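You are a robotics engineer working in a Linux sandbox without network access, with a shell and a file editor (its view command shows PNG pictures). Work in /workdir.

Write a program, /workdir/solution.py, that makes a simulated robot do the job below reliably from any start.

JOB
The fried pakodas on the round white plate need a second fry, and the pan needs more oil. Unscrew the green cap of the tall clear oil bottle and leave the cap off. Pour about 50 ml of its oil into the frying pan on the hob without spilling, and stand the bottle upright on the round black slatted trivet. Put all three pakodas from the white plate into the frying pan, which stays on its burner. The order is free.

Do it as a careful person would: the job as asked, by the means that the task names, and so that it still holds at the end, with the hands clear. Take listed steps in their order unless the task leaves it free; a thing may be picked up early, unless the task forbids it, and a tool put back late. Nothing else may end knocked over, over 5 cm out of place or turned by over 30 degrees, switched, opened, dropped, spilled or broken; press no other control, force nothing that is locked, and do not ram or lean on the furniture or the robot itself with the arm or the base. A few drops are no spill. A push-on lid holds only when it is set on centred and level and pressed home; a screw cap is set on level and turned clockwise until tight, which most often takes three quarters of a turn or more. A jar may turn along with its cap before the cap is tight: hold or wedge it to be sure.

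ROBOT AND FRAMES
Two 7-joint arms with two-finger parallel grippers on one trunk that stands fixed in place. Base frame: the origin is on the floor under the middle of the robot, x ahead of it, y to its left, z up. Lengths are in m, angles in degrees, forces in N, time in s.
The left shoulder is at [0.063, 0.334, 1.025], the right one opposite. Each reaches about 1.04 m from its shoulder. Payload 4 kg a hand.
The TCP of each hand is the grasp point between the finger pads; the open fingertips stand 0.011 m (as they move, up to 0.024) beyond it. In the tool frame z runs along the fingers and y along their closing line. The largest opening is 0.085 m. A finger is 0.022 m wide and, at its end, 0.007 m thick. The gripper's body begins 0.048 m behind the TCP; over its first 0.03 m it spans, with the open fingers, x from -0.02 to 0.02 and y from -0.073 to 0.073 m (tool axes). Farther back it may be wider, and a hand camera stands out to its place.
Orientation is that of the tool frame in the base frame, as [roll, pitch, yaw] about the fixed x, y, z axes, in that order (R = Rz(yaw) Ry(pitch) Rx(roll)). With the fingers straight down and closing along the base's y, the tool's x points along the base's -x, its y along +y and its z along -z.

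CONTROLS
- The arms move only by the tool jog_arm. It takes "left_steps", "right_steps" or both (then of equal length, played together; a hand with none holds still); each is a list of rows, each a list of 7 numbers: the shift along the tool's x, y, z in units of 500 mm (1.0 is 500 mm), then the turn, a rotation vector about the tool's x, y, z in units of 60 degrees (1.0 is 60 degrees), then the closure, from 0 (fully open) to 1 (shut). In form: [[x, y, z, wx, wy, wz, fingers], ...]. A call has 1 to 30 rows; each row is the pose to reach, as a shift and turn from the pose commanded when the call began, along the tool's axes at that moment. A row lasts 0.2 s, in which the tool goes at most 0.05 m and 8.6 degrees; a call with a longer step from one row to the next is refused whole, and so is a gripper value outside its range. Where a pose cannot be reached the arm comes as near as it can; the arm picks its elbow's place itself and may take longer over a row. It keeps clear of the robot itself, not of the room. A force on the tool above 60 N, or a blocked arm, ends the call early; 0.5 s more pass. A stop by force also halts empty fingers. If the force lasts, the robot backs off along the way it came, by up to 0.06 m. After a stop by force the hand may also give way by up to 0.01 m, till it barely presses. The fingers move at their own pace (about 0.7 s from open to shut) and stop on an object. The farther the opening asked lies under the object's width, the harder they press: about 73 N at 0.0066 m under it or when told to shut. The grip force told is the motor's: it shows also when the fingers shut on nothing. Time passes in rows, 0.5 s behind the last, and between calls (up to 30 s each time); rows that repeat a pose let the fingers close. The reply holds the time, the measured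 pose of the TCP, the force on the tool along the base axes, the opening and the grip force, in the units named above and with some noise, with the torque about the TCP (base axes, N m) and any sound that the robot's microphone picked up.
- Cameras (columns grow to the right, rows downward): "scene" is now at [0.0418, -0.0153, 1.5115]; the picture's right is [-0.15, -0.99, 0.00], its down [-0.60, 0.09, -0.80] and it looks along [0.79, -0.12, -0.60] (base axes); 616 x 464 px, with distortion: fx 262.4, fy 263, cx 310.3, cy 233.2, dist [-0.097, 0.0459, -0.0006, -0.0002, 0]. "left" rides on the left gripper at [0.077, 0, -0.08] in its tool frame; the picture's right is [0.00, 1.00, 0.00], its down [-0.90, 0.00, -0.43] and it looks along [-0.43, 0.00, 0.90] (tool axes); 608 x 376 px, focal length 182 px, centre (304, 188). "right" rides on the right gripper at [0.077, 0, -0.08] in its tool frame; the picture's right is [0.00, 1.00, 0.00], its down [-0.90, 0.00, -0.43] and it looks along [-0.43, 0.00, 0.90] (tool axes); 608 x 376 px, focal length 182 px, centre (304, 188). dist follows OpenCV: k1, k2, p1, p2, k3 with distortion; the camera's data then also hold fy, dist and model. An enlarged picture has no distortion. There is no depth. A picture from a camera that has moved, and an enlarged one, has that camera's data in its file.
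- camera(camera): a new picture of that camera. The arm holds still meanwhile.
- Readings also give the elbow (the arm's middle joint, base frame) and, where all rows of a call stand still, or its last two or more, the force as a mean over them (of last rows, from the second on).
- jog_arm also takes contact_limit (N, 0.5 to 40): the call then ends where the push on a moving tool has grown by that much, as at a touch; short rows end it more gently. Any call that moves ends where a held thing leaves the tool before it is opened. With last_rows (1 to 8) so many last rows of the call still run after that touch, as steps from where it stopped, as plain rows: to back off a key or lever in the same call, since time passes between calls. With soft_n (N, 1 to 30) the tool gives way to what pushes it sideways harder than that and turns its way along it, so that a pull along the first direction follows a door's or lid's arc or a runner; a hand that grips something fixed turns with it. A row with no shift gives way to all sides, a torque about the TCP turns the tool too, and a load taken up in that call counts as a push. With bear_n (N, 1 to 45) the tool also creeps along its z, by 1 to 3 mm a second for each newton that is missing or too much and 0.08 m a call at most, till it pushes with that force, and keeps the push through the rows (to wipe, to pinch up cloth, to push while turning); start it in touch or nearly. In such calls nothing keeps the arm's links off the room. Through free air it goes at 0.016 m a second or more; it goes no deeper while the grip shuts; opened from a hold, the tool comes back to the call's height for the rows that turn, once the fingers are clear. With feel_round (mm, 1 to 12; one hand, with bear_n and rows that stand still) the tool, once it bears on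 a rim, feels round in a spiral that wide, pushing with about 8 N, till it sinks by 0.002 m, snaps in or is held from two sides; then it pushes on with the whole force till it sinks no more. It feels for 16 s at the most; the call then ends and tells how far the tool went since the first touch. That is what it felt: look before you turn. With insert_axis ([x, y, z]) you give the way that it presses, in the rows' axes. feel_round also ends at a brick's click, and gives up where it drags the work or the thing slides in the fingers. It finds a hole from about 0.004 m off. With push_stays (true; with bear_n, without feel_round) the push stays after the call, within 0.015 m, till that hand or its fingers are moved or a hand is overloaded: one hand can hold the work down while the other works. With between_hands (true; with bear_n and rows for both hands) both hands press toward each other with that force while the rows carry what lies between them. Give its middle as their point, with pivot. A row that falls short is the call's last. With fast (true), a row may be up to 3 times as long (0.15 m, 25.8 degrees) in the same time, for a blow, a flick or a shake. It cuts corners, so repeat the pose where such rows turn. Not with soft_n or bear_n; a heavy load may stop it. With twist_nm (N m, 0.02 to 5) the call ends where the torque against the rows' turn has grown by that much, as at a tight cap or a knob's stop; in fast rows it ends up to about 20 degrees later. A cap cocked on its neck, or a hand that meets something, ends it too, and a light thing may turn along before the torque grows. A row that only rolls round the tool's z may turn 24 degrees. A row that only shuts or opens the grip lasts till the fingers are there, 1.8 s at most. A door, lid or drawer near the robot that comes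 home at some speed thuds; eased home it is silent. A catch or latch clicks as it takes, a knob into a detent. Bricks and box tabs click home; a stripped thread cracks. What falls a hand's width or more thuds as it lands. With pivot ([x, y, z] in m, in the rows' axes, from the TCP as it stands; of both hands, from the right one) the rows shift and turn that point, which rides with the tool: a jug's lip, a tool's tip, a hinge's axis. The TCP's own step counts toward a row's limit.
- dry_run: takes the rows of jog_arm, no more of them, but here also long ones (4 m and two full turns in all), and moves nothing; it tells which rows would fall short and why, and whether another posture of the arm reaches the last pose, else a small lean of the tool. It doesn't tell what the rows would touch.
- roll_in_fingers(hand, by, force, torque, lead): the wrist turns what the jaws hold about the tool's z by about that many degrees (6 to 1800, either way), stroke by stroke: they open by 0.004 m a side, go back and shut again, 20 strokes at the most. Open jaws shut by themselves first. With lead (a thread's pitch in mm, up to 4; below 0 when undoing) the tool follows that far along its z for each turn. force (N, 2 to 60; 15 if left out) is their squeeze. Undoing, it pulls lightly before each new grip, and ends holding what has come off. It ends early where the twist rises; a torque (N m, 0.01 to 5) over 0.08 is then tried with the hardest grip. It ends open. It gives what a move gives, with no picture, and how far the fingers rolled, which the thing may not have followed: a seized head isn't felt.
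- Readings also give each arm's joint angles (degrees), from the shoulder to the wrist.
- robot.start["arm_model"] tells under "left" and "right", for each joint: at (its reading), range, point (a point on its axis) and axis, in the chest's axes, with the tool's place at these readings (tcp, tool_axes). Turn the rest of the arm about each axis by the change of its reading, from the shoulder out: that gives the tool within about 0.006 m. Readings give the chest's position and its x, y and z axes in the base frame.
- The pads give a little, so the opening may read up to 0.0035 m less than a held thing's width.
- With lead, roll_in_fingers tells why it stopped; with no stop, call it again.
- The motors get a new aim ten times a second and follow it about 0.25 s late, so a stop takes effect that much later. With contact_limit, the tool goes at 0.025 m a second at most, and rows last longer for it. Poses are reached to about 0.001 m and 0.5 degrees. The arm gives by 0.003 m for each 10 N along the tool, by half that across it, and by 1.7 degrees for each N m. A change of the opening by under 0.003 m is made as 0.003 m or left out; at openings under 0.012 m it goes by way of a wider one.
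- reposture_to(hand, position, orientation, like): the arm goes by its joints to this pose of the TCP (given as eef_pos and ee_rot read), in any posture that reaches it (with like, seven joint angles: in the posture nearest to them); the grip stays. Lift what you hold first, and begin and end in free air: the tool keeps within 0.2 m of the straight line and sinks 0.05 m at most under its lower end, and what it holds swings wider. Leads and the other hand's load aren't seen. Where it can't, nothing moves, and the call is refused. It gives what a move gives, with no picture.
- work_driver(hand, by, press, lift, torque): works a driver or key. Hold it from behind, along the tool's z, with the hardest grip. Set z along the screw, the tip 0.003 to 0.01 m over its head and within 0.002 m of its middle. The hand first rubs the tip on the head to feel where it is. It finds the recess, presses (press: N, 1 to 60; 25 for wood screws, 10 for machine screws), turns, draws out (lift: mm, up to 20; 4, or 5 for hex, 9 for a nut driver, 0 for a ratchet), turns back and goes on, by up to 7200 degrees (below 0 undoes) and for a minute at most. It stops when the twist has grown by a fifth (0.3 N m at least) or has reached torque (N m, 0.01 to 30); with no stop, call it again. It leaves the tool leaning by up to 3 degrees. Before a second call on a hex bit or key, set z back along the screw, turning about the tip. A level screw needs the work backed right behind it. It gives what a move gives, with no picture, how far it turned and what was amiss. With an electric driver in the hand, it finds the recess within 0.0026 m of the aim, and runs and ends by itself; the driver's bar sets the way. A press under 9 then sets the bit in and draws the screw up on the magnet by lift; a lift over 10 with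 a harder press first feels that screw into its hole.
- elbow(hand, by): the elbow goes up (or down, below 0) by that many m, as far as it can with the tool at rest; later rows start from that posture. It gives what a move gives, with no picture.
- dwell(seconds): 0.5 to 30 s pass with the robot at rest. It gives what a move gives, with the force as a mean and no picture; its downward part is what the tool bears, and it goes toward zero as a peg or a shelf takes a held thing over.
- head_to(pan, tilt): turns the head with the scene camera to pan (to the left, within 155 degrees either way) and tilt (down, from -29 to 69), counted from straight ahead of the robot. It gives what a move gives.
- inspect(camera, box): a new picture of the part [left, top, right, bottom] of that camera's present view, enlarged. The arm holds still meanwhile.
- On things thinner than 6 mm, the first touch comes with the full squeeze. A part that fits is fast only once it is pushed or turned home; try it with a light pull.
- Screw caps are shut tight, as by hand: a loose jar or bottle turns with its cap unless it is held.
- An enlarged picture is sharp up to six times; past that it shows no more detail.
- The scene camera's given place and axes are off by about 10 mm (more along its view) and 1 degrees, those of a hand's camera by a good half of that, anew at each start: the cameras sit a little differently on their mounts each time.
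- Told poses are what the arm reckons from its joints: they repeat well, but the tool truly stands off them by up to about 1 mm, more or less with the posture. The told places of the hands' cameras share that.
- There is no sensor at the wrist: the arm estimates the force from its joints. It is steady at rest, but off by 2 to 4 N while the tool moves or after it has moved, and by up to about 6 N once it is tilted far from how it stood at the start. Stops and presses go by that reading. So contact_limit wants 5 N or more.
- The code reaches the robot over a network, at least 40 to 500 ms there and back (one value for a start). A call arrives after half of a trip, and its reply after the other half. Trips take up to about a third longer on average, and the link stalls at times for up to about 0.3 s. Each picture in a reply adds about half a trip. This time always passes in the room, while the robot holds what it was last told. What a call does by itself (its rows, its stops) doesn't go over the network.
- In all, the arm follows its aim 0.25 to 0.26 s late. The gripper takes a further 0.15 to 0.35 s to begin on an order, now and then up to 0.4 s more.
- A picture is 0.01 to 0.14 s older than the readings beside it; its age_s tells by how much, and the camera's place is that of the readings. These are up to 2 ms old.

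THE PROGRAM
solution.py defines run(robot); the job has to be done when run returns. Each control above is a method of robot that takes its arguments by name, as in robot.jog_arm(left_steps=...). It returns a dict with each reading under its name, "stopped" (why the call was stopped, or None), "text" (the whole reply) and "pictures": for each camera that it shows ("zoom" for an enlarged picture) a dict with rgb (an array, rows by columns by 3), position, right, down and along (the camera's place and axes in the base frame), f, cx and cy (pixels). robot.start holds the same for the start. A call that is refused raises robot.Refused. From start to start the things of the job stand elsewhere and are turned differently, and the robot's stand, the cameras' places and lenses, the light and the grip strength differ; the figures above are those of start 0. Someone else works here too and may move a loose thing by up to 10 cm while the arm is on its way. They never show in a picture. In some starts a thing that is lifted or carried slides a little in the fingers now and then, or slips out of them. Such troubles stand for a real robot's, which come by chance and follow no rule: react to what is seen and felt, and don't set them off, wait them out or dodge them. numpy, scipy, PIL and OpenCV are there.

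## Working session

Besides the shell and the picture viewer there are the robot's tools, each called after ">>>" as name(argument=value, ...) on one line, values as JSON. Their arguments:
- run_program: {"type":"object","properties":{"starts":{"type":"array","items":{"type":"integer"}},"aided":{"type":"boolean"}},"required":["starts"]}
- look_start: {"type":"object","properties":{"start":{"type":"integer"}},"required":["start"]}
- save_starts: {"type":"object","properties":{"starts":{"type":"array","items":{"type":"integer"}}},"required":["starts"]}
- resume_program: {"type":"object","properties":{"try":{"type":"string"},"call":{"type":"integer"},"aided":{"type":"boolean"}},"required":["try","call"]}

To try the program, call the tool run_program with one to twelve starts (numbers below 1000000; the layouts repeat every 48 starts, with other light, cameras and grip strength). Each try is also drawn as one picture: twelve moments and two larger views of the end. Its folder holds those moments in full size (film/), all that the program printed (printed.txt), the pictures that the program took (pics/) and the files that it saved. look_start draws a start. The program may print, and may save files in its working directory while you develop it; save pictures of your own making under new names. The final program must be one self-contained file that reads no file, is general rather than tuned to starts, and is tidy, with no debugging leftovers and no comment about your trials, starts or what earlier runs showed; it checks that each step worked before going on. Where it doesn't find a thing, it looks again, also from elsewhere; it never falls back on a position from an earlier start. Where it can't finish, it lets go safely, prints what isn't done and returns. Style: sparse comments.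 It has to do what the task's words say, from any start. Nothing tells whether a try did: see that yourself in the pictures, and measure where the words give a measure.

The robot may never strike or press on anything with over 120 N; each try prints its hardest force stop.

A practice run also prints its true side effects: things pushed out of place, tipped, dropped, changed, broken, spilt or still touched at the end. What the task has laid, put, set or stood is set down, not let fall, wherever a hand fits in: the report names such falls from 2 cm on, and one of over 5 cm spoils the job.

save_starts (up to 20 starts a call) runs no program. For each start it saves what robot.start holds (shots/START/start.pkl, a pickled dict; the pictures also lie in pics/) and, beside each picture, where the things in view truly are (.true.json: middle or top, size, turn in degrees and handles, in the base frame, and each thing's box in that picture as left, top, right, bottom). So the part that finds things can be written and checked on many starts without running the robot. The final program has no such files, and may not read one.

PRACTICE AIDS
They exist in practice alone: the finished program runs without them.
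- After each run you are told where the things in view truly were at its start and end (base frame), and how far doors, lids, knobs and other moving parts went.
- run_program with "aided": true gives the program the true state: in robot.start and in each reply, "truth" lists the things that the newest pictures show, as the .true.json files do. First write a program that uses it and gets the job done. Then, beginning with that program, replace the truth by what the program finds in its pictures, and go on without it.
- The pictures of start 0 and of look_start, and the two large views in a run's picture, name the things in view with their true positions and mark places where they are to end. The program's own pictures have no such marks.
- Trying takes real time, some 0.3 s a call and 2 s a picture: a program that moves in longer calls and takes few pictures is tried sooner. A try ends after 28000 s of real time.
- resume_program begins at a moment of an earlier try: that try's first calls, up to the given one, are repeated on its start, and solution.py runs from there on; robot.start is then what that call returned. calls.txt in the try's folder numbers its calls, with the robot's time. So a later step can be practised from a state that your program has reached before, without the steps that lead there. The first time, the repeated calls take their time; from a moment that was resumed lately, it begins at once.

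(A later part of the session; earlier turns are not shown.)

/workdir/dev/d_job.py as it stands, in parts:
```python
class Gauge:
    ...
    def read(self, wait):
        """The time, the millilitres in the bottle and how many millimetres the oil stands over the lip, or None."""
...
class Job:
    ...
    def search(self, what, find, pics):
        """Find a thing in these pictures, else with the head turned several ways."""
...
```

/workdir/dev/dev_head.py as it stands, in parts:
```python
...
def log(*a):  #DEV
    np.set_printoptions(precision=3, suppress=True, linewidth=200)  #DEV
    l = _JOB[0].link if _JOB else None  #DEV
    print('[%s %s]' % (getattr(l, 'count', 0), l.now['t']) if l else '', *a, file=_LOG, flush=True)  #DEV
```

```bash
cd /workdir/runs; for s in 15 21 63 103 5 33 3 69 1 18 36 6; do echo "== $s"; grep -h "PINCH\| lost\|over pan\|release\|left the tool" 030_start$s/log.txt | sed -E 's/\[[0-9]+ [0-9.]+\] +//; s/! jog_arm stopped in row ([0-9]+).*left the tool.*/LEFT\1/; s/over pan ([0-9.]+ [0-9.]+).*/op \1/; s/release \[.*\]/rel/; s/PINCH/\n  P/' | tr '\n' '|' | sed 's/||/\n/g' | cut -c1-400; echo; done
```

```text
== 15
LEFT4
  P 0.0213 0.0204 0.2|lost 0.0204 0.2
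  P 0.0213 0.024 12.2|op 0.024 11.7|rel 0.024 12.6
  P 0.0213 0.0216 1.3|lost 0.0216 1.3
  P 0.0213 0.0216 0.6|lost 0.0216 0.6|LEFT4
  P 0.0188 0.0208 11.8|op 0.0208 8.6|rel 0.0208 8.1
  P 0.0213 0.0244 19.0|op 0.0244 19.4|rel 0.0244 18.9|

== 21
|  P 0.0213 0.0248 24.1|op 0.0248 24.6|rel 0.0248 25.3
  P 0.0213 0.0248 26.1|op 0.0248 25.9|rel 0.0248 25.5
  P 0.0213 0.0245 25.2|op 0.0245 25.0|rel 0.0245 24.4|

== 63
|  P 0.0213 0.0236 12.1|op 0.0232 12.2|rel 0.0232 11.8
  P 0.0213 0.024 17.4|op 0.024 16.9|rel 0.024 16.9|LEFT4
  P 0.0213 0.0244 1.5|lost 0.0244 1.5
  P 0.0213 0.0212 0.1|lost 0.0212 0.1|LEFT4
  P 0.0188 0.0192 0.1|lost 0.0192 0.1|LEFT4
  P 0.0163 0.0244 1.1|lost 0.0244 1.1
  P 0.0163 0.0168 11.7|op 0.0168 12.1|rel 0.0168 11.5|

== 103
|  P 0.0213 0.0248 19.0|op 0.0248 19.1|rel 0.0248 19.6
  P 0.0213 0.0244 20.6|op 0.0244 21.1|rel 0.0244 21.0|LEFT4
  P 0.0213 0.0212 0.0|lost 0.0212 0.0
  P 0.0213 0.0221 2.9|lost 0.0221 2.9
  P 0.0163 0.0196 21.1|op 0.0196 20.9|rel 0.0196 21.6|

== 5
|  P 0.0213 0.0252 21.8|op 0.0252 21.8|rel 0.0252 21.2
  P 0.0213 0.0256 24.7|op 0.0256 24.9|rel 0.0256 25.1
  P 0.0213 0.0252 22.5|op 0.0252 22.6|rel 0.0252 22.7|

== 33
|  P 0.0213 0.0251 24.9|op 0.0251 24.6|rel 0.0251 25.0
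  P 0.0213 0.0243 20.9|op 0.0243 21.0|rel 0.0243 20.5
  P 0.0213 0.0251 21.7|op 0.0251 21.5|rel 0.0251 22.0|

== 3
|  P 0.0213 0.026 24.7|op 0.026 25.1|rel 0.026 24.8
  P 0.0213 0.0248 20.0|op 0.0248 19.6|rel 0.0248 20.2
  P 0.0213 0.0252 22.2|op 0.0252 21.9|rel 0.0252 21.2|

== 69
|  P 0.0213 0.0256 23.6|op 0.0256 23.2|rel 0.0256 23.1
  P 0.0213 0.0248 25.7|op 0.0248 26.0|rel 0.0248 25.7
  P 0.0213 0.0252 22.5|op 0.0252 22.7|rel 0.0252 22.5|

== 1
|  P 0.0213 0.0265 20.2|op 0.0265 20.4|rel 0.0265 20.0
  P 0.0213 0.0265 22.9|op 0.0265 22.8|rel 0.0265 21.9
  P 0.0213 0.0265 20.9|op 0.0265 20.8|rel 0.0265 21.5|

== 18
|  P 0.0213 0.026 25.1|op 0.026 24.9|rel 0.026 25.3
  P 0.0213 0.0249 21.9|op 0.0249 22.3|rel 0.0249 22.4
  P 0.0213 0.0253 20.2|op 0.0253 19.4|rel 0.0253 20.0|

== 36
|  P 0.0213 0.026 25.5|op 0.026 26.3|rel 0.026 25.7
  P 0.0213 0.0249 23.6|op 0.0249 23.2|rel 0.0249 23.0
  P 0.0213 0.0249 20.4|op 0.0243 19.7|rel 0.0243 20.2|

== 6
|  P 0.0213 0.026 21.3|op 0.026 20.5|rel 0.026 20.3
  P 0.0213 0.0255 20.9|op 0.0255 20.5|rel 0.0255 20.6
  P 0.0213 0.0252 19.5|op 0.0252 18.6|rel 0.0252 19.7|
```

```bash
cd /workdir/dev; for f in e10 e11 e12; do echo "#### $f"; cat $f.py | grep -v "^\s*$" | cut -c1-220; done; ls ../runs | sed 's/_start.*//' | uniq -c | tail -13 | tr '\n' ' '
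```

```text
#### e10
def run(robot):
    job = Job(robot); _JOB.append(job)
    arm = job.left
    arm.grip(0.056)
    R = arm.axes
    arm.move(arm.pos + 0.06 * UP)
    spot = np.array([0.63, 0.07, 0.92])
    arm.move(at_height(spot, 0.96), R)
    for w in (0.056, 0.034):
        arm.move(at_height(spot, 0.90), R)
        arm.grip(w)
        for z in np.arange(0.897, 0.88, -0.001):
            arm.move(at_height(spot, z), R)
            r = job.link.call('dwell', seconds=0.5)
            log(w, '%.4f' % z, arm.pos[2], arm.width, r['left_mean force'])
            if r['left_mean force'][2] > 9: break
    arm.move(at_height(spot, 0.96), R)
#### e11
def order(arm, w, rows, moving):
    arm.asked = w
    t = arm.link.now['t']
    steps = [[0.0, 0.0, (0.0015 if moving and i % 2 == 0 else 0.0) * (-1 if order.k % 2 else 1), 0, 0, 0, float(1 - w / OPEN)] for i in range(rows)]
    order.k += bool(moving and rows % 2)
    r = arm.link.call('jog_arm', **{arm.hand + '_steps': steps})
    return [round(r['t'] - t, 1), round(arm.width * 1000, 1), arm.squeeze] + (['STOP'] if r['stopped'] else [])
order.k = 0
def rest(arm):
    r = arm.link.call('dwell', seconds=0.5)
    return [round(arm.width * 1000, 1), arm.squeeze]
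def run(robot):
    job = Job(robot); _JOB.append(job)
    rng = np.random.default_rng(list(__import__('os').urandom(4)))
    b = job.link.truth['sunflower oil bottle'][0]['centre']
    near = lambda L: any(apart(b, p + (0,)) < 0.004 for p in L)
    if near([(0.449, -0.299), (0.435, -0.448), (0.456, -0.384), (0.346, -0.367)]):
        arm = job.right
        arm.go(RIGHT_POST, tool_axes(arm.yaw_to(RIGHT_POST), 90))
        R = tool_axes(arm.yaw_to(np.array(b)), 90)
        arm.move(at_height(b, CAP_GRIP + 0.04), R); arm.settle(at_height(b, CAP_GRIP + 0.04), R)
        arm.feel_to(at_height(b, CAP_GRIP), R); arm.settle(at_height(b, CAP_GRIP), R)
        arm.grip(0.035)
        while job.link.now['t'] < 330:
            wide = float(rng.choice([0.042, 0.047]))
            order(arm, wide, 3, False)
            w = round(float(rng.uniform(0.0352, 0.0392)), 4); moving = int(rng.random() < 0.4); rows = int(rng.choice([1, 1, 2, 3, 4] if not moving else [2, 3, 4, 5, 6]))
            log('CAP', w * 1000, wide * 1000, moving, rows, order(arm, w, rows, moving), rest(arm), rest(arm))
    elif near([(0.415, -0.327), (0.647, -0.511)]):
        arm = job.right
        while job.link.now['t'] < 330:
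            order(arm, 0.05, 1, False); base = order(arm, 0.04, 3, False)
            d = float(rng.choice([-0.5, -1, -1.4, -1.7, -2.2, -2.8, -3.2, -3.6, -5, -7, 1, 2, 2.8, 3.2])); moving = int(rng.random() < 0.4); rows = int(rng.choice([1, 1, 2, 3] if not moving else [2, 3, 4, 5]))
            log('AIR', d, base[1], moving, rows, order(arm, 0.04 + d / 1000, rows, moving), rest(arm), rest(arm))
    else:
        job.survey()
        try:
            job.move_pakodas()
        except Unfinished as e:
            log(e)
#### e12
def order(arm, w, kind):
    arm.asked = w
    t = arm.link.now['t']
    c = float(1 - w / OPEN)
    if kind == 'A': steps = [[0.0] * 6 + [c]]
    if kind == 'B': steps = [[0.0] * 6 + [c]] * 3
    if kind == 'C': steps = [[0, 0, z / 500, 0, 0, 0, c] for z in (-1.2, -1.8, -1.2, -0.6, 0)]
    r = arm.link.robot.jog_arm(**{arm.hand + '_steps': steps})
    arm.link.now = r
    return [round(r['t'] - t, 1), round(arm.width * 1000, 1), arm.squeeze] + ([r['stopped'][:60]] if r['stopped'] else [])
def rest(arm):
    r = arm.link.call('dwell', seconds=0.5)
    return [round(arm.width * 1000, 1), arm.squeeze]
def run(robot):
    job = Job(robot); _JOB.append(job)
    rng = np.random.default_rng(list(__import__('os').urandom(4)))
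    arm = job.left
    job.plate = job.search('plate', find_plate, arm.calibrate(LEFT_POST, -35))
    job.pan = np.array([0.85, 0, PAN_RIM])
    done = []
    def pinch(width):
        done.append(arm.pos)
        home, R = arm.pos, arm.axes
        log('NEW', round(width * 1000, 1))
        for i in range(200):
            if job.link.now['t'] > 400: break
            kind = str(rng.choice(['A', 'B', 'C']))
            w = round(float(rng.choice([0.0250, 0.0262, 0.0272]) + rng.uniform(-0.0003, 0.0003)), 4)
            wide = arm.width
            a = order(arm, w, kind); b = rest(arm)
            c = order(arm, float(rng.choice([0.033, 0.038])), 'A'); d = rest(arm)
            log('CYC', kind, round(w * 1000, 1), round(wide * 1000, 1), a, b, round(arm.asked * 1000), c, d, 'dz %.1f' % ((arm.pos - home)[2] * 1000))
            if np.linalg.norm(arm.pos - home) > 0.0006: arm.move(home, R)
            if w < 0.0256 and b[1] < 2.5: break
        return False
    job.pinch = pinch
    for _ in range(5):
        if job.link.now['t'] > 350: break
        lumps = job.pakodas_on_plate()
        fresh = [p for p in lumps if all(apart(p, d) > 0.02 for d in done)]
        if not fresh: break
        first = fresh[int(rng.integers(len(fresh)))]
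        job.pan = first
        job.pick_pakoda(lumps)
     12 018       8 019       9 020      12 021      11 022      12 023      12 024       8 025       8 026      10 027      12 028      10 029      12 030 
```

```bash
cd /workdir/dev; for f in e13 e14 e15 e16 e17; do echo "#### $f"; cat $f.py | grep -v "^\s*$" | grep -v "import traceback\|job = Job\|arm = job.left\|except Exception\|log(traceback" | cut -c1-200; done
```

```text
#### e13
def order(arm, w, kind):
    c = lambda w: float(1 - w / OPEN)
    w0 = arm.width
    arm.asked = w
    t = arm.link.now['t']
    opt = {}
    wig = lambda n: [(-0.6 if i % 2 == 0 else 0.0) / 500 for i in range(n)]
    steps = [[0.0] * 6 + [c(w)]] * 4
    if kind == 'A': steps = steps[:1]
    if kind == 'soft': opt = dict(soft_n=30)
    if kind == 'lim': opt = dict(contact_limit=30)
    if kind == 'bear': opt = dict(bear_n=2)
    if kind == 'back1': steps = [[0, 0, z, 0, 0, 0, c(w - 0.0033 * (i < 1))] for i, z in enumerate(wig(10))]
    if kind == 'back2': steps = [[0, 0, z, 0, 0, 0, c(w - 0.0033 * (i < 2))] for i, z in enumerate(wig(10))]
    if kind == 'ramp': steps = [[0, 0, z, 0, 0, 0, c(w0 + (w - w0) * min(1, (i + 1) / 12))] for i, z in enumerate(wig(18))]
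    if kind == 'T': steps = [[0, 0, -0.6 / 500, 0, 0, 0, c(w)]]
    r = arm.link.robot.jog_arm(**{arm.hand + '_steps': steps}, **opt)
    arm.link.now = r
    return [round(r['t'] - t, 1), round(arm.width * 1000, 1), arm.squeeze] + ([r['stopped'][:60]] if r['stopped'] else [])
def rest(arm):
    r = arm.link.call('dwell', seconds=0.5)
    return [round(arm.width * 1000, 1), arm.squeeze]
def run(robot):
    rng = np.random.default_rng(list(__import__('os').urandom(4)))
    b = job.link.truth['sunflower oil bottle'][0]['centre']
    near = lambda L: any(apart(b, p + (0,)) < 0.004 for p in L)
    role = 'mix'
    if near([(0.507, -0.346)]): role = 'cap'
    if near([(0.449, -0.299)]): role = 'trace'
    if near([(0.346, -0.367)]): role = 'right'
    if near([(0.525, -0.524), (0.456, -0.384), (0.355, -0.407)]): role = 'roll'
    log('ROLE', role)
    END = 380
    if role == 'cap':
        arm = job.right
        arm.go(RIGHT_POST, tool_axes(arm.yaw_to(RIGHT_POST), 90))
        R = tool_axes(arm.yaw_to(np.array(b)), 90)
        arm.move(at_height(b, CAP_GRIP + 0.04), R); arm.settle(at_height(b, CAP_GRIP + 0.04), R)
        arm.feel_to(at_height(b, CAP_GRIP), R); arm.settle(at_height(b, CAP_GRIP), R)
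        log('NEW', 36)
        while job.link.now['t'] < END:
            c = order(arm, 0.043, 'A')
            w = round(float(rng.uniform(0.0325, 0.0352)), 4)
            kind = str(rng.choice(['A', 'B']))
            log('CYC', kind, round(w * 1000, 1), 43, order(arm, w, kind), rest(arm), 43, c, c, 'dz 0')
        return
    if role == 'right':
        job.left.go(np.array([0.3, 0.6, 1.2]), tool_axes(45, 90))
        job.right.calibrate(RIGHT_POST, 25)
        job.left = job.right
        job.right.move(np.array([0.45, 0.1, 1.15]), tool_axes(job.right.yaw_to(np.array([0.45, 0.1, 1.15])), 90))
        job.plate = job.search('plate', find_plate, [job.right.look()])
    else:
        job.plate = job.search('plate', find_plate, job.left.calibrate(LEFT_POST, -35))
    done = []
    def pinch(width):
        done.append(arm.pos)
        home, R = arm.pos, arm.axes
        log('NEW', round(width * 1000, 1))
        if role == 'roll':
            for i in range(14):
                if job.link.now['t'] > END: break
                t = job.link.now['t']
                force, lead = float(rng.choice([3, 6])), [-0.1, -2][i % 2]
                r = job.link.call('roll_in_fingers', hand='left', by=-6, force=force, lead=lead)
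                log('ROLL', force, lead, round(r['t'] - t, 1), arm.width, arm.squeeze, (arm.pos - home) * 1000, r['text'][:200].replace('\n', ' ') if i < 2 else str(r['stopped'])[:60], rest(arm))
                if arm.squeeze > 1:
                    arm.asked = arm.width - 0.0005
                    arm.move(home, R); log('  kept', arm.width, arm.squeeze, rest(arm))
                order(arm, 0.036, 'A'); arm.move(home, R)
            return False
        w0, misses = 0.0285, 0
        for i in range(200):
            if job.link.now['t'] > END: break
            kind = str(rng.choice(['B', 'high', 'soft', 'lim', 'back1', 'back2', 'ramp'])) if role == 'mix' else 'T' if role == 'trace' else 'B'
            w = round(w0 - float(rng.uniform(0.0012, 0.002) if 'back' in kind else rng.uniform(0.002, 0.003)), 4)
            if kind == 'high': arm.move(home + 0.004 * UP, R)
            wide = arm.width
            a = order(arm, w, kind)
            if role == 'trace':
                n = job.link.count
                for _ in range(12): job.link.picture('left')
                log('PICS', i, n)
            b = rest(arm)
            c = order(arm, w0 + 0.007, 'A')
            log('CYC', kind, round(w * 1000, 1), round(wide * 1000, 1), a, b, round(arm.asked * 1000), c, c, 'dz %.1f' % ((arm.pos - home)[2] * 1000))
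            if np.linalg.norm(arm.pos - home) > 0.0006: arm.move(home, R)
            if b[0] / 1000 > w + 0.0035: continue
            if b[1] < 1.5: w0 -= 0.002; misses += 1
            else: w0 = 0.5 * w0 + 0.5 * (b[0] + 0.14 * b[1]) / 1000; misses = 0
            if misses > 3 or w0 < 0.016 or (role == 'trace' and i > 30): break
        if role == 'trace': job.link.now['t'] = 999
        return False
    job.pinch = pinch
    for _ in range(6):
        if job.link.now['t'] > END - 50 or (role == 'trace' and done): break
        lumps = job.pakodas_on_plate()
        fresh = [p for p in lumps if all(apart(p, d) > 0.02 for d in done)] or lumps
        if not fresh: break
        job.pan = max(fresh, key=lambda p: p[0])
        job.pick_pakoda(lumps)
#### e14
def order(arm, w, kind):
    c = lambda w: float(1 - w / OPEN)
    t = arm.link.now['t']
    wig = lambda n: [(-0.6 if i % 2 == 0 else 0.0) / 500 for i in range(n)]
    if kind == 'A':
        steps = [[0.0] * 6 + [c(w)]]
    else:
        back, rows = {'K1': (1.4, 1), 'K2': (0.3, 1), 'K3': (3.3, 1), 'K5': (3.3, 2), 'K8': (2.3, 1)}[kind]
        steps = [[0, 0, z, 0, 0, 0, c(w + back / 1000 * (i >= rows))] for i, z in enumerate(wig(4))]
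    arm.asked = (1 - steps[-1][-1]) * OPEN
    r = arm.link.robot.jog_arm(**{arm.hand + '_steps': steps})
    arm.link.now = r
    return [round(r['t'] - t, 1), round(arm.width * 1000, 1), arm.squeeze] + ([r['stopped'][:60]] if r['stopped'] else [])
def rest(arm):
    r = arm.link.call('dwell', seconds=0.5)
    return [round(arm.width * 1000, 1), arm.squeeze]
def run(robot):
    rng = np.random.default_rng(list(__import__('os').urandom(4)))
    b = job.link.truth['sunflower oil bottle'][0]['centre']
    spots = [(0.449, -0.299), (0.415, -0.327), (0.549, -0.44), (0.647, -0.511), (0.416, -0.265), (0.435, -0.448), (0.525, -0.524), (0.346, -0.367), (0.456, -0.384), (0.355, -0.407), (0.564, -0.453), (
    kind = 'K1 K3 K5 K8 K2 K3 K1 K5 K8 K2 K3 K1'.split()[int(np.argmin([apart(b, p + (0,)) for p in spots]))]
    END = 270
    job.plate = job.search('plate', find_plate, job.left.calibrate(LEFT_POST, -35))
    done = []
    def pinch(width):
        done.append(arm.pos)
        home, R = arm.pos, arm.axes
        log('NEW', round(width * 1000, 1))
        misses = 0
        for i in range(22):
            if job.link.now['t'] > END: break
            w = round(0.0252 + float(rng.uniform(-0.0004, 0.0004)), 4)
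            wide = arm.width
            a = order(arm, w, kind)
            b = rest(arm)
            c = order(arm, 0.036, 'A')
            log('CYC', kind, round(w * 1000, 1), round(wide * 1000, 1), a, b, round(arm.asked * 1000), c, c, 'dz %.1f' % ((arm.pos - home)[2] * 1000))
            if np.linalg.norm(arm.pos - home) > 0.0006: arm.move(home, R)
            misses = misses + 1 if b[1] < 2 else 0
            if misses > 4 or (b[0] < 26.2 and b[1] < 2): break
        return False
    job.pinch = pinch
    for _ in range(5):
        if job.link.now['t'] > END - 35: break
        lumps = job.pakodas_on_plate()
        fresh = [p for p in lumps if all(apart(p, d) > 0.02 for d in done)]
        if not fresh: break
        job.pan = max(fresh, key=lambda p: p[0] - 0.3 * p[1])
        job.pick_pakoda(lumps)
#### e15
def run(robot):
    rng = np.random.default_rng(list(__import__('os').urandom(4)))
    views = job.left.calibrate(LEFT_POST, -35)
    job.plate = job.search('plate', find_plate, views)
    job.pan = job.search('pan', find_pan, views[::-1])
    b = job.link.truth['sunflower oil bottle'][0]['centre']
    spots = [(0.449, -0.299), (0.415, -0.327), (0.549, -0.44), (0.647, -0.511), (0.416, -0.265), (0.435, -0.448), (0.525, -0.524), (0.346, -0.367), (0.456, -0.384), (0.355, -0.407), (0.564, -0.453), (
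    gap = [0.0271, 0.0263, 0.0255][int(np.argmin([apart(b, p + (0,)) for p in spots])) % 3]
    log('GAP', gap)
    def state(floor):
        return 'z%.1f f%.1f w%.1f s%.1f' % ((arm.pos[2] - fingertip(arm.width) - floor) * 1000, arm.reading('wrist_force')[2], arm.width * 1000, arm.squeeze)
    def near(lump):
        return min(job.link.truth['pakoda'], key=lambda t: apart(t['centre'], lump))
    def reach_round(lump, R, width):
        floor = lump[2] - PAKODA_HALF
        tip = fingertip(gap)
        arm.asked = gap
        arm.move(lump + 0.045 * UP, R, angle=8.4)
        if job.sight_pakoda(lump, 0.012) is None:
            return False
        for i in range(3):
            t = near(lump)
            out = ['off %.1f yaw %.0f' % (((t['centre'] - lump) @ R[:, 1]) * 1000, wrap(t['yaw'] + 180 - bearing(R[:, 0]), 180))]
            arm.feel_to(at_height(lump, floor + 0.024 + tip), R, step=0.002, limit=7); out.append(state(floor))
            ok = arm.feel_to(at_height(lump, floor + 0.013 + tip), R, step=0.0008, limit=12); out.append(state(floor))
            if ok:
                ok = arm.feel_to(at_height(lump, floor + 0.003 + tip), R, step=0.0008, limit=12); out.append(state(floor))
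            down = arm.pos
            arm.move(arm.pos + 0.015 * UP, step=0.005); out.append(state(floor))
            arm.look(); t = near(lump)
            log('WEDGE', ok, ' | '.join(out), 'lift %.1f tilt %s' % ((t['centre'][2] - lump[2]) * 1000, t['tilt']))
            if i == 2 or job.link.now['t'] > 330:
                return True
            arm.feel_to(at_height(lump, down[2] + 0.003), step=0.003)
            arm.grip(0.036)
            arm.move(lump + 0.045 * UP, R, step=0.01)
            arm.grip(gap)
            s = job.sight_pakoda(lump, 0.012)
            if s is None:
                return False
    job.reach_round = reach_round
    def pinch(width):
        return arm.squeeze > 1
    job.pinch = pinch
    try:
        for _ in range(4):
            if job.link.now['t'] > 300: break
            lumps = job.pakodas_on_plate()
            if not lumps: break
            if job.pick_pakoda(lumps):
                job.held_at[2] += 0.015
                job.held_at = np.array([0, 0, fingertip(gap) - 0.008])
                job.place_pakoda()
#### e16
def run(robot):
    floor = PLATE_FLOOR
    def state():
        return 'z%.1f f%.1f w%.1f s%.1f' % ((arm.pos[2] - fingertip(arm.width) - floor) * 1000, arm.reading('wrist_force')[2], arm.width * 1000, arm.squeeze)
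    def near(lump):
        return min(job.link.truth['pakoda'], key=lambda t: apart(t['centre'], lump))
    def row(w):
        arm.asked = w
        job.link.call('jog_arm', left_steps=[[0.0] * 6 + [float(1 - w / OPEN)]])
    lumps = [np.array(t['centre']) for t in job.link.truth['pakoda']]
    lumps.sort(key=lambda p: p[1])
    try:
        for k, (lump, until, gap, kind) in enumerate(zip(lumps, (130, 210, 290), (0.0263, 0.0268, 0.0263), ('open', 'open', 'close'))):
            R = tool_axes(-90, 90)
            if k == 0:
                arm.go(lump + 0.1 * UP, R)
            arm.move(at_height(arm.pos, lump[2] + 0.06))
            arm.move(lump + 0.06 * UP, R)
            tip = fingertip(gap)
            log('NEW', k, kind, gap)
            misses = 0
            while job.link.now['t'] < until and misses < 2:
                arm.look(); t = near(lump); lump = np.array(t['centre'])
                R = tool_axes(t['yaw'], 90)
                arm.asked = 0.019 if kind == 'open' else 0.036
                arm.move(at_height(lump, floor + 0.031 + tip), R, step=0.01)
                out = ['%.1f' % (arm.width * 1000)]
                row(gap); out.append(state())
                if kind == 'open':
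                    ok = arm.feel_to(at_height(lump, floor + 0.016 + tip), R, step=0.003, limit=12)
                    ok = arm.feel_to(at_height(lump, floor + 0.003 + tip), R, step=0.001, limit=12); out.append(state())
                else:
                    for z in (18, 16, 14, 12, 10, 7, 3):
                        ok = arm.feel_to(at_height(lump, floor + z / 1000 + tip), R, step=0.002, limit=12); out.append(state())
                down = arm.pos
                arm.move(arm.pos + 0.006 * UP, step=0.006); out.append(state())
                misses = misses + 1 if arm.squeeze < 0.5 else 0
                arm.move(arm.pos - 0.004 * UP, step=0.006); out.append(state())
                log('WEDGE', ok, ' | '.join(out))
                row(0.036)
                arm.move(at_height(lump, floor + 0.034 + tip), R, step=0.012)
#### e17
def run(robot):
    rng = np.random.default_rng(list(__import__('os').urandom(4)))
    floor = PLATE_FLOOR
    b = job.link.truth['sunflower oil bottle'][0]['centre']
    spots = [(0.449, -0.299), (0.415, -0.327), (0.549, -0.44), (0.647, -0.511), (0.416, -0.265), (0.435, -0.448), (0.525, -0.524), (0.346, -0.367), (0.456, -0.384), (0.355, -0.407), (0.564, -0.453), (
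    n = int(np.argmin([apart(b, p + (0,)) for p in spots]))
    def near(lump):
        return min(job.link.truth['pakoda'], key=lambda t: apart(t['centre'], lump))
    def row(w):
        arm.asked = w
        t = job.link.now['t']
        job.link.call('jog_arm', left_steps=[[0.0] * 6 + [float(1 - w / OPEN)]])
        return [round(job.link.now['t'] - t, 1), round(arm.width * 1000, 1), arm.squeeze]
    lumps = [np.array(t['centre']) for t in job.link.truth['pakoda']]
    lumps.sort(key=lambda p: p[1])
    try:
        for k, (lump, until) in enumerate(zip(lumps, (85, 160, 235))):
            R = tool_axes(-90, 90)
            if k == 0:
                arm.go(lump + 0.1 * UP, R)
            arm.asked = 0.04
            arm.move(at_height(arm.pos, lump[2] + 0.05))
            arm.move(lump + 0.05 * UP, R)
            gap = (0.0222, 0.0226, 0.0226)[k]
            tip = fingertip(gap)
            log('NEW', k, gap)
            ref = None; i = 0
            while job.link.now['t'] < until:
                if i % 2 == 0:
                    arm.look(); t = near(lump); lump = np.array(t['centre']); yaw = t['yaw']
                i += 1
                R = tool_axes(yaw + rng.uniform(-11, 11), 90)
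                arm.asked = 0.038
                arm.move(at_height(lump, floor + 0.003 + tip) + rng.uniform(-0.001, 0.001) * R[:, 1], R, step=0.01, angle=8)
                wide = arm.width
                a = row(gap)
                job.link.call('dwell', seconds=0.5)
                log('CYC A', gap * 1000, round(wide * 1000, 1), a, [round(arm.width * 1000, 1), arm.squeeze], 38, [0], [0], 'dz 0')
                est = arm.width * 1000 + arm.squeeze / 5
                row(0.038)
                if ref is not None and est < ref - 2.5: break
                ref = est if ref is None else 0.7 * ref + 0.3 * est
        arm.move(arm.pos + 0.05 * UP)
```

```bash
cd /workdir/runs; for s in 026_start15 026_start21 026_start3; do echo == $s; grep -h "WEDGE\|NEW" $s/log.txt | sed -E 's/\[[0-9]+ [0-9.]+\] +//' | cut -c1-230 | head -14; done; echo; grep -h "WEDGE\|GAP" 025_start{15,36,5}/log.txt | sed -E 's/\[[0-9]+ [0-9.]+\] +//' | cut -c1-200 | head -24
```

```text
== 026_start15
NEW 0 0.0234
NEW 1 0.023200000000000002
NEW 2 0.0234
== 026_start21
NEW 0 0.0234
NEW 1 0.023200000000000002
NEW 2 0.0234
== 026_start3

WEDGE True 18.8 | z30.8 f-0.9 w26.8 s0.0 | z3.3 f-1.1 w27.6 s3.1 | z9.1 f-1.8 w26.4 s0.0 | z4.8 f-0.8 w26.4 s0.0
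WEDGE True 19.2 | z30.4 f-0.6 w26.4 s0.1 | z3.7 f-1.0 w26.4 s0.2 | z9.6 f-1.8 w26.4 s0.2 | z5.3 f0.1 w26.4 s0.4
WEDGE True 19.2 | z31.3 f-1.2 w26.4 s0.1 | z4.2 f1.6 w28.4 s6.9 | z9.6 f-1.0 w28.0 s6.6 | z4.7 f-0.6 w28.0 s6.5
WEDGE True 19.2 | z31.3 f-0.7 w26.4 s0.0 | z4.2 f2.0 w28.4 s7.2 | z9.8 f-2.0 w28.4 s7.0 | z5.3 f-0.7 w28.4 s7.5
WEDGE True 19.6 | z30.9 f-0.4 w26.4 s0.0 | z3.7 f1.4 w28.4 s6.8 | z9.0 f-1.4 w28.4 s6.8 | z5.1 f-0.6 w28.4 s6.5
WEDGE True 19.6 | z30.9 f-2.1 w26.4 s0.0 | z3.6 f-0.2 w28.4 s6.4 | z9.3 f-2.3 w28.4 s6.6 | z4.6 f-1.8 w28.4 s6.2
WEDGE True 19.6 | z30.2 f-1.8 w26.4 s0.0 | z3.5 f0.6 w28.4 s6.5 | z9.5 f-2.2 w28.4 s6.4 | z4.3 f-1.2 w28.4 s6.4
WEDGE True 19.6 | z31.4 f-1.1 w26.4 s0.0 | z3.4 f0.7 w28.4 s6.5 | z9.3 f-2.4 w28.4 s6.5 | z4.7 f-0.5 w28.4 s6.0
WEDGE True 18.4 | z30.5 f-0.8 w26.4 s0.0 | z3.2 f0.7 w28.4 s6.3 | z9.1 f-2.0 w28.4 s5.9 | z5.0 f-0.2 w28.4 s6.5
WEDGE True 19.6 | z30.7 f-0.9 w26.4 s0.1 | z3.7 f1.0 w28.4 s6.8 | z10.0 f-1.9 w28.4 s6.1 | z4.9 f-0.4 w28.4 s6.5
WEDGE True 18.4 | z30.6 f-1.4 w26.4 s0.0 | z2.9 f0.8 w28.4 s6.2 | z9.1 f-2.9 w28.4 s6.7 | z5.1 f-1.5 w28.4 s5.9
WEDGE True 19.6 | z31.1 f-1.6 w26.4 s0.0 | z4.0 f-0.1 w28.4 s6.0 | z9.4 f-3.0 w28.4 s6.5 | z4.9 f-1.8 w28.4 s6.4
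WEDGE True 18.4 | z30.8 f-2.1 w26.4 s0.0 | z3.8 f1.4 w28.4 s6.7 | z9.6 f-1.9 w28.4 s6.3 | z5.3 f-1.4 w28.4 s6.4
WEDGE True 18.4 | z30.9 f-0.9 w26.4 s0.2 | z4.2 f0.7 w28.4 s6.8 | z9.8 f-0.6 w28.4 s6.2 | z5.2 f-1.3 w28.4 s6.4
WEDGE True 36.4 | z31.0 f-1.3 w26.4 s0.0 | z17.9 f-1.0 w26.4 s0.1 | z16.1 f-0.9 w26.4 s0.0 | z14.3 f-0.1 w26.8 s0.5 | z12.7 f1.9 w27.2 s2.7 | z12.7 f11.7 w25.2 s33.5 | z3.3 f-1.5 w26.0 s3.2 | z3.1 f-1
WEDGE True 36.4 | z30.9 f-1.4 w26.4 s0.1 | z18.0 f-0.2 w26.4 s0.0 | z15.6 f-0.8 w26.4 s0.1 | z14.4 f-1.0 w26.4 s0.0 | z12.2 f-0.2 w26.8 s0.5 | z10.3 f1.0 w27.2 s2.5 | z6.7 f-0.9 w29.6 s0.1 | z3.0 f-0.
WEDGE True 35.6 | z30.9 f-1.2 w26.8 s0.1 | z17.8 f-0.2 w26.8 s0.1 | z16.0 f-1.1 w26.8 s0.0 | z14.9 f-1.2 w26.8 s0.0 | z11.5 f-1.0 w26.8 s0.3 | z10.5 f1.5 w27.2 s0.6 | z6.6 f-1.4 w22.8 s30.0 | z2.3 f-1
WEDGE True 36.4 | z31.2 f-1.7 w26.4 s0.0 | z17.6 f-2.4 w26.4 s0.1 | z15.8 f-2.0 w26.4 s0.1 | z14.2 f-2.9 w26.4 s0.0 | z12.0 f-1.7 w26.4 s0.0 | z9.9 f-1.1 w26.4 s0.2 | z7.1 f-0.6 w26.4 s1.2 | z3.2 f-0.
WEDGE True 19.2 | z30.3 f0.7 w26.0 s0.0 | z2.2 f2.2 w27.2 s4.8 | z8.5 f-0.7 w27.2 s4.3 | z4.4 f1.5 w27.2 s4.2
WEDGE True 18.8 | z31.4 f0.2 w26.8 s0.1 | z2.5 f1.4 w26.0 s32.9 | z6.9 f-0.6 w26.4 s0.2 | z3.0 f0.0 w26.4 s0.5
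WEDGE True 19.6 | z30.4 f-0.3 w26.4 s0.0 | z3.1 f1.0 w26.4 s0.4 | z8.8 f-1.2 w26.4 s0.4 | z4.8 f0.8 w26.4 s0.2
WEDGE True 19.6 | z31.1 f-0.9 w26.4 s0.1 | z3.5 f1.3 w28.3 s7.0 | z9.4 f-2.3 w28.3 s5.7 | z4.5 f0.0 w28.3 s6.2
WEDGE True 18.4 | z30.5 f0.3 w26.4 s0.0 | z3.7 f3.1 w28.3 s6.1 | z9.0 f-0.2 w28.3 s6.2 | z5.1 f1.3 w28.3 s6.0
WEDGE True 18.8 | z30.3 f0.2 w26.8 s0.0 | z3.5 f2.2 w28.3 s6.7 | z8.6 f-0.2 w28.3 s6.6 | z4.8 f0.8 w28.3 s6.8grep: 026_start3/log.txt: No such file or directory
```

```bash
cd /workdir/runs; grep -l "ROLE trace\|ROLE cap\|ROLE right" 023*/log.txt | while read f; do echo == $f; grep -h "ROLE" $f; grep -h "CYC\|NEW" $f | sed -E 's/\[[0-9]+ [0-9.]+\] +//; s/\] [0-9]+ \[.*/]/' | cut -c1-110 | head -24; done
```

```text
(no output)
```

```bash
cd /workdir/runs; grep -l "ROLE" 0*/log.txt | while read f; do echo $f $(grep -h ROLE $f | cut -d' ' -f4); done | tr '\n' ';'; echo; f=$(grep -l "ROLE trace" 0*/log.txt | head -1); grep -h "CYC\|NEW" $f | sed -E 's/\[[0-9]+ [0-9.]+\] +//' | cut -c1-110 | head -34; cat ../dev/cyc.py ../dev/cyc3.py
```

```text
022_start1/log.txt trace;022_start10/log.txt mix;022_start15/log.txt mix;022_start18/log.txt roll;022_start21/log.txt right;022_start24/log.txt roll;022_start3/log.txt mix;022_start33/log.txt roll;022_start43/log.txt cap;022_start5/log.txt mix;022_start6/log.txt mix;
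NEW 29.7
CYC T 25.7 38.5 [1.6, 28.1, 8.3] [28.1, 8.7] 36 [1.6, 35.9, 0.0] [1.6, 35.9, 0.0] dz 1.2
CYC T 26.4 35.9 [1.1, 28.3, 7.6] [28.3, 7.7] 36 [1.6, 36.4, 0.0] [1.6, 36.4, 0.0] dz 1.1
CYC T 26.5 36.4 [1.2, 28.3, 7.6] [28.3, 7.1] 36 [1.6, 36.4, 0.1] [1.6, 36.4, 0.1] dz 1.0
CYC T 27.2 36.9 [1.1, 28.3, 6.2] [28.3, 6.5] 36 [1.5, 36.4, 0.1] [1.5, 36.4, 0.1] dz 1.0
CYC T 26.7 36.9 [1.1, 28.3, 6.6] [28.3, 6.3] 36 [1.4, 36.4, 0.1] [1.4, 36.4, 0.1] dz 1.1
CYC T 26.6 36.9 [1.4, 28.3, 6.5] [28.3, 6.6] 36 [1.6, 36.4, 0.2] [1.6, 36.4, 0.2] dz 1.1
CYC T 26.5 36.9 [1.2, 28.3, 6.9] [28.3, 7.0] 36 [1.6, 36.9, 0.0] [1.6, 36.9, 0.0] dz 1.1
CYC T 26.3 36.9 [2.0, 28.1, 6.1] [28.3, 6.7] 36 [1.6, 36.4, 0.1] [1.6, 36.4, 0.1] dz 1.1
CYC T 26.9 36.4 [1.3, 28.3, 6.9] [28.3, 6.7] 36 [1.6, 36.4, 0.1] [1.6, 36.4, 0.1] dz 1.0
CYC T 26.3 36.9 [1.2, 28.9, 6.6] [28.9, 6.7] 36 [2.0, 36.4, 0.1] [2.0, 36.4, 0.1] dz 1.1
CYC T 26.9 36.9 [1.1, 28.9, 7.5] [28.9, 7.3] 37 [1.6, 36.9, 0.1] [1.6, 36.9, 0.1] dz 0.9
CYC T 27.2 37.2 [1.0, 28.9, 5.9] [28.9, 6.4] 37 [1.6, 36.9, 0.1] [1.6, 36.9, 0.1] dz 0.9
CYC T 27.6 37.2 [1.1, 28.9, 4.8] [28.9, 5.0] 37 [1.7, 36.9, 0.2] [1.7, 36.9, 0.2] dz 1.1
CYC T 27.3 37.2 [1.3, 28.9, 5.7] [28.9, 6.0] 37 [1.6, 36.9, 0.0] [1.6, 36.9, 0.0] dz 1.1
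CYC T 27.6 37.2 [1.5, 28.9, 3.5, 'stopped in row 1 (left hand): the held thing left the tool; '] [28.9, 3.7] 3
CYC T 26.6 37.2 [1.9, 28.3, 6.6] [28.1, 6.3] 37 [1.1, 36.4, 0.0] [1.1, 36.4, 0.0] dz 0.4
CYC T 26.5 36.4 [1.2, 28.1, 6.2] [28.1, 5.3] 36 [1.2, 36.4, 0.2] [1.2, 36.4, 0.2] dz 1.1
CYC T 27.0 36.4 [1.2, 28.9, 4.1] [28.9, 4.1] 36 [1.0, 35.9, 0.0] [1.0, 35.9, 0.0] dz 0.4
CYC T 26.6 35.9 [1.8, 28.1, 6.3] [28.1, 5.7] 36 [1.2, 36.4, 0.1] [1.2, 36.4, 0.1] dz 1.2
CYC T 26.2 36.4 [1.4, 28.3, 7.1] [28.3, 6.9] 36 [1.1, 36.4, 0.2] [1.1, 36.4, 0.2] dz 0.4
CYC T 26.4 36.4 [1.2, 28.3, 6.2] [28.3, 5.8] 36 [1.1, 36.4, 0.0] [1.1, 36.4, 0.0] dz 1.3
CYC T 26.5 36.4 [1.1, 28.3, 5.9] [28.3, 5.4] 36 [1.0, 36.4, 0.0] [1.0, 36.4, 0.0] dz 0.4
CYC T 26.6 36.4 [1.1, 28.3, 6.3] [28.3, 5.7] 36 [1.2, 36.9, 0.1] [1.2, 36.9, 0.1] dz 1.2
CYC T 26.2 36.4 [1.2, 28.3, 6.2] [28.3, 5.7] 36 [1.1, 36.9, 0.1] [1.1, 36.9, 0.1] dz 0.2
CYC T 26.4 36.9 [1.0, 28.3, 5.6] [28.3, 5.9] 36 [1.1, 36.9, 0.0] [1.1, 36.9, 0.0] dz 1.3
CYC T 27.0 36.4 [1.1, 28.3, 5.8] [28.3, 5.9] 36 [1.2, 36.9, 0.0] [1.2, 36.9, 0.0] dz 0.2
CYC T 27.1 36.9 [1.1, 28.3, 6.1] [28.3, 5.7] 36 [1.0, 36.9, 0.0] [1.0, 36.9, 0.0] dz 1.4
CYC T 26.9 36.9 [1.2, 28.3, 6.2] [28.3, 6.1] 36 [1.1, 36.9, 0.1] [1.1, 36.9, 0.1] dz 0.4
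CYC T 27.1 36.9 [2.0, 26.8, 1.0, 'stopped in row 1 (left hand): the held thing left the tool; '] [26.8, 0.1] 3
CYC T 24.6 36.9 [1.2, 25.2, 0.9] [25.2, 1.4] 34 [1.2, 34.1, 0.0] [1.2, 34.1, 0.0] dz 0.6
CYC T 22.8 34.1 [1.2, 24.4, 4.3] [24.4, 4.5] 32 [1.1, 32.8, 0.2] [1.1, 32.8, 0.2] dz 0.6
CYC T 22.7 32.8 [1.1, 24.4, 5.2] [24.4, 4.7] 32 [1.2, 32.5, 0.2] [1.2, 32.5, 0.2] dz 0.9
import re,glob,sys
import numpy as np
from collections import defaultdict
B=sys.argv[1]
allr=[]
for f in sorted(glob.glob(f'/workdir/runs/{B}_start*/log.txt')):
    s=f.split('start')[1].split('/')[0]; seq=[]; seqs=[]
    for l in open(f):
        if ' NEW ' in l: seq=[]; seqs.append((l.split()[-1],seq))
        m=re.search(r'CYC (\w+) (\S+) (\S+) (\[.*?\]) (\[.*?\]) (\d+) (\[.*?\]) (\[.*?\]) dz (\S+)',l)
        if m: seq.append(dict(k=m[1],w=float(m[2]),wide=float(m[3]),a=eval(m[4]),b=eval(m[5]),o=int(m[6]),c=eval(m[7]),d=eval(m[8]),dz=float(m[9]),s=s))
    allr+= [(s,w,q) for w,q in seqs]
if __name__=='__main__':
    for s,w,q in allr:
        print(f'{s:>2} w{w} n{len(q)}:',' '.join(f"{r['k']}{r['w']}<{r['wide']:.0f}>{r['b'][0]}/{r['b'][1]}"+('S' if len(r['a'])>3 else '')+(f"(t{r['a'][0]})" if r['a'][0]>2.6 else '') for r in q[-7:]))
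import re,sys,glob
for f in sorted(glob.glob(f'/workdir/runs/{sys.argv[1]}_start*/log.txt')):
    s=f.split('start')[1].split('/')[0]; line=''
    for l in open(f):
        if 'NEW' in l:
            if line: print(line)
            line=f'{s} '+l.split('NEW')[1].strip()[2:].replace(' ','')+':'
        m=re.search(r'SEARCH (\S+) (.*) \| (.*) \| (\S+)',l)
        if m:
            seq=eval(m[2]); up=eval(m[3]); n,a,b=seq[-1]
            line+=f" {'a' if m[1]=='0.2' else 'b'}{n}:{(b or a[1:])[0]}/{(b or a[1:])[1]}"+(f'>{up[1]}' if abs(up[1]-(b or a[1:])[1])>1.2 else '')+('' if int(m[4])>8 else f' DROP{m[4]}')
            if n>=71 or any(x[1][2]>12 or x[1][1]>34 for x in seq): line+=' '+str([x for x in seq if x[0]<71 and (x[2] or x[1][0]>2.2)]).replace(' ','')
        if 'Trace' in l: print(l)
    print(line)
```

```bash
cd /workdir/dev; for b in 019 020 021 022 023 024 025 026 027 028; do echo -n "$b: "; cat ../runs/${b}_start*/log.txt | grep -o "CYC [A-Za-z0-9]*\|WEDGE\|CAP\|AIR\|ROLL" | sort | uniq -c | tr -s ' \n' ' '; echo; done; cat > ev.py <<'E'
import re,glob,sys,numpy as np
from collections import defaultdict
def cycles(B):
    for f in sorted(glob.glob(f'/workdir/runs/{B}_start*/log.txt')):
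        s=int(f.split('start')[1].split('/')[0]); seq=[]; out=[]
        txt=open(f).read(); role=re.search(r'ROLE (\w+)',txt); role=role and role[1]
        for l in txt.split('\n'):
            if ' NEW ' in l: seq=[]; out.append(seq)
            m=re.search(r'CYC (\w+) (\S+) (\S+) (\[.*?\]) (\[.*?\])',l)
            if m: seq.append(dict(k=m[1],w=float(m[2]),wide=float(m[3]),a=eval(m[4]),b=eval(m[5]),s=s,role=role))
        for q in out: yield s,role,q
if __name__=='__main__':
  for B in sys.argv[1:]:
    for s,role,q in cycles(B):
        if not q: continue
        print(B,s,role or '',len(q),' '.join(f"{r['k']}{r['w']:.1f}>{r['b'][0]}/{r['b'][1]:.0f}"+('S' if len(r['a'])>3 else '') for r in q[-6:]))
E
python3 ev.py 020 | cut -c1-150; python3 ev.py 022 | grep "right\|cap" | cut -c1-150
```

```text
019: 
020:  49 AIR 176 CAP 
021:  127 CYC A 103 CYC B 116 CYC C 
022:  43 CYC A 130 CYC B 32 CYC T 32 CYC back1 41 CYC back2 27 CYC high 25 CYC lim 34 CYC ramp 43 CYC soft 94 ROLL 
023:  87 CYC K1 49 CYC K2 55 CYC K3 30 CYC K5 72 CYC K8 
024:  127 WEDGE 
025:  158 WEDGE 
026:  414 CYC A 
027:  384 CYC A 
028:  357 CYC A 
022 21 right 30 B19.2>19.7/11 B19.1>20.1/7 B18.4>17.7/2 B17.4>16.3/4 B15.5>15.3/4 B14.6>13.3/3
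022 21 right 11 B18.0>18.0/1S B16.1>17.7/5 B16.5>17.7/4 B16.3>17.7/5 B16.3>16.7/1S B14.2>15.0/1S
022 21 right 11 B21.4>21.1/0S B19.2>20.4/3 B18.6>20.1/10 B18.6>20.1/12 B18.9>20.1/4S B18.4>18.7/1S
022 43 cap 92 B32.5>36.0/18 A34.7>36.0/59 B32.7>36.0/18 A34.4>36.0/8 A33.6>36.0/11 B35.2>36.0/2
```

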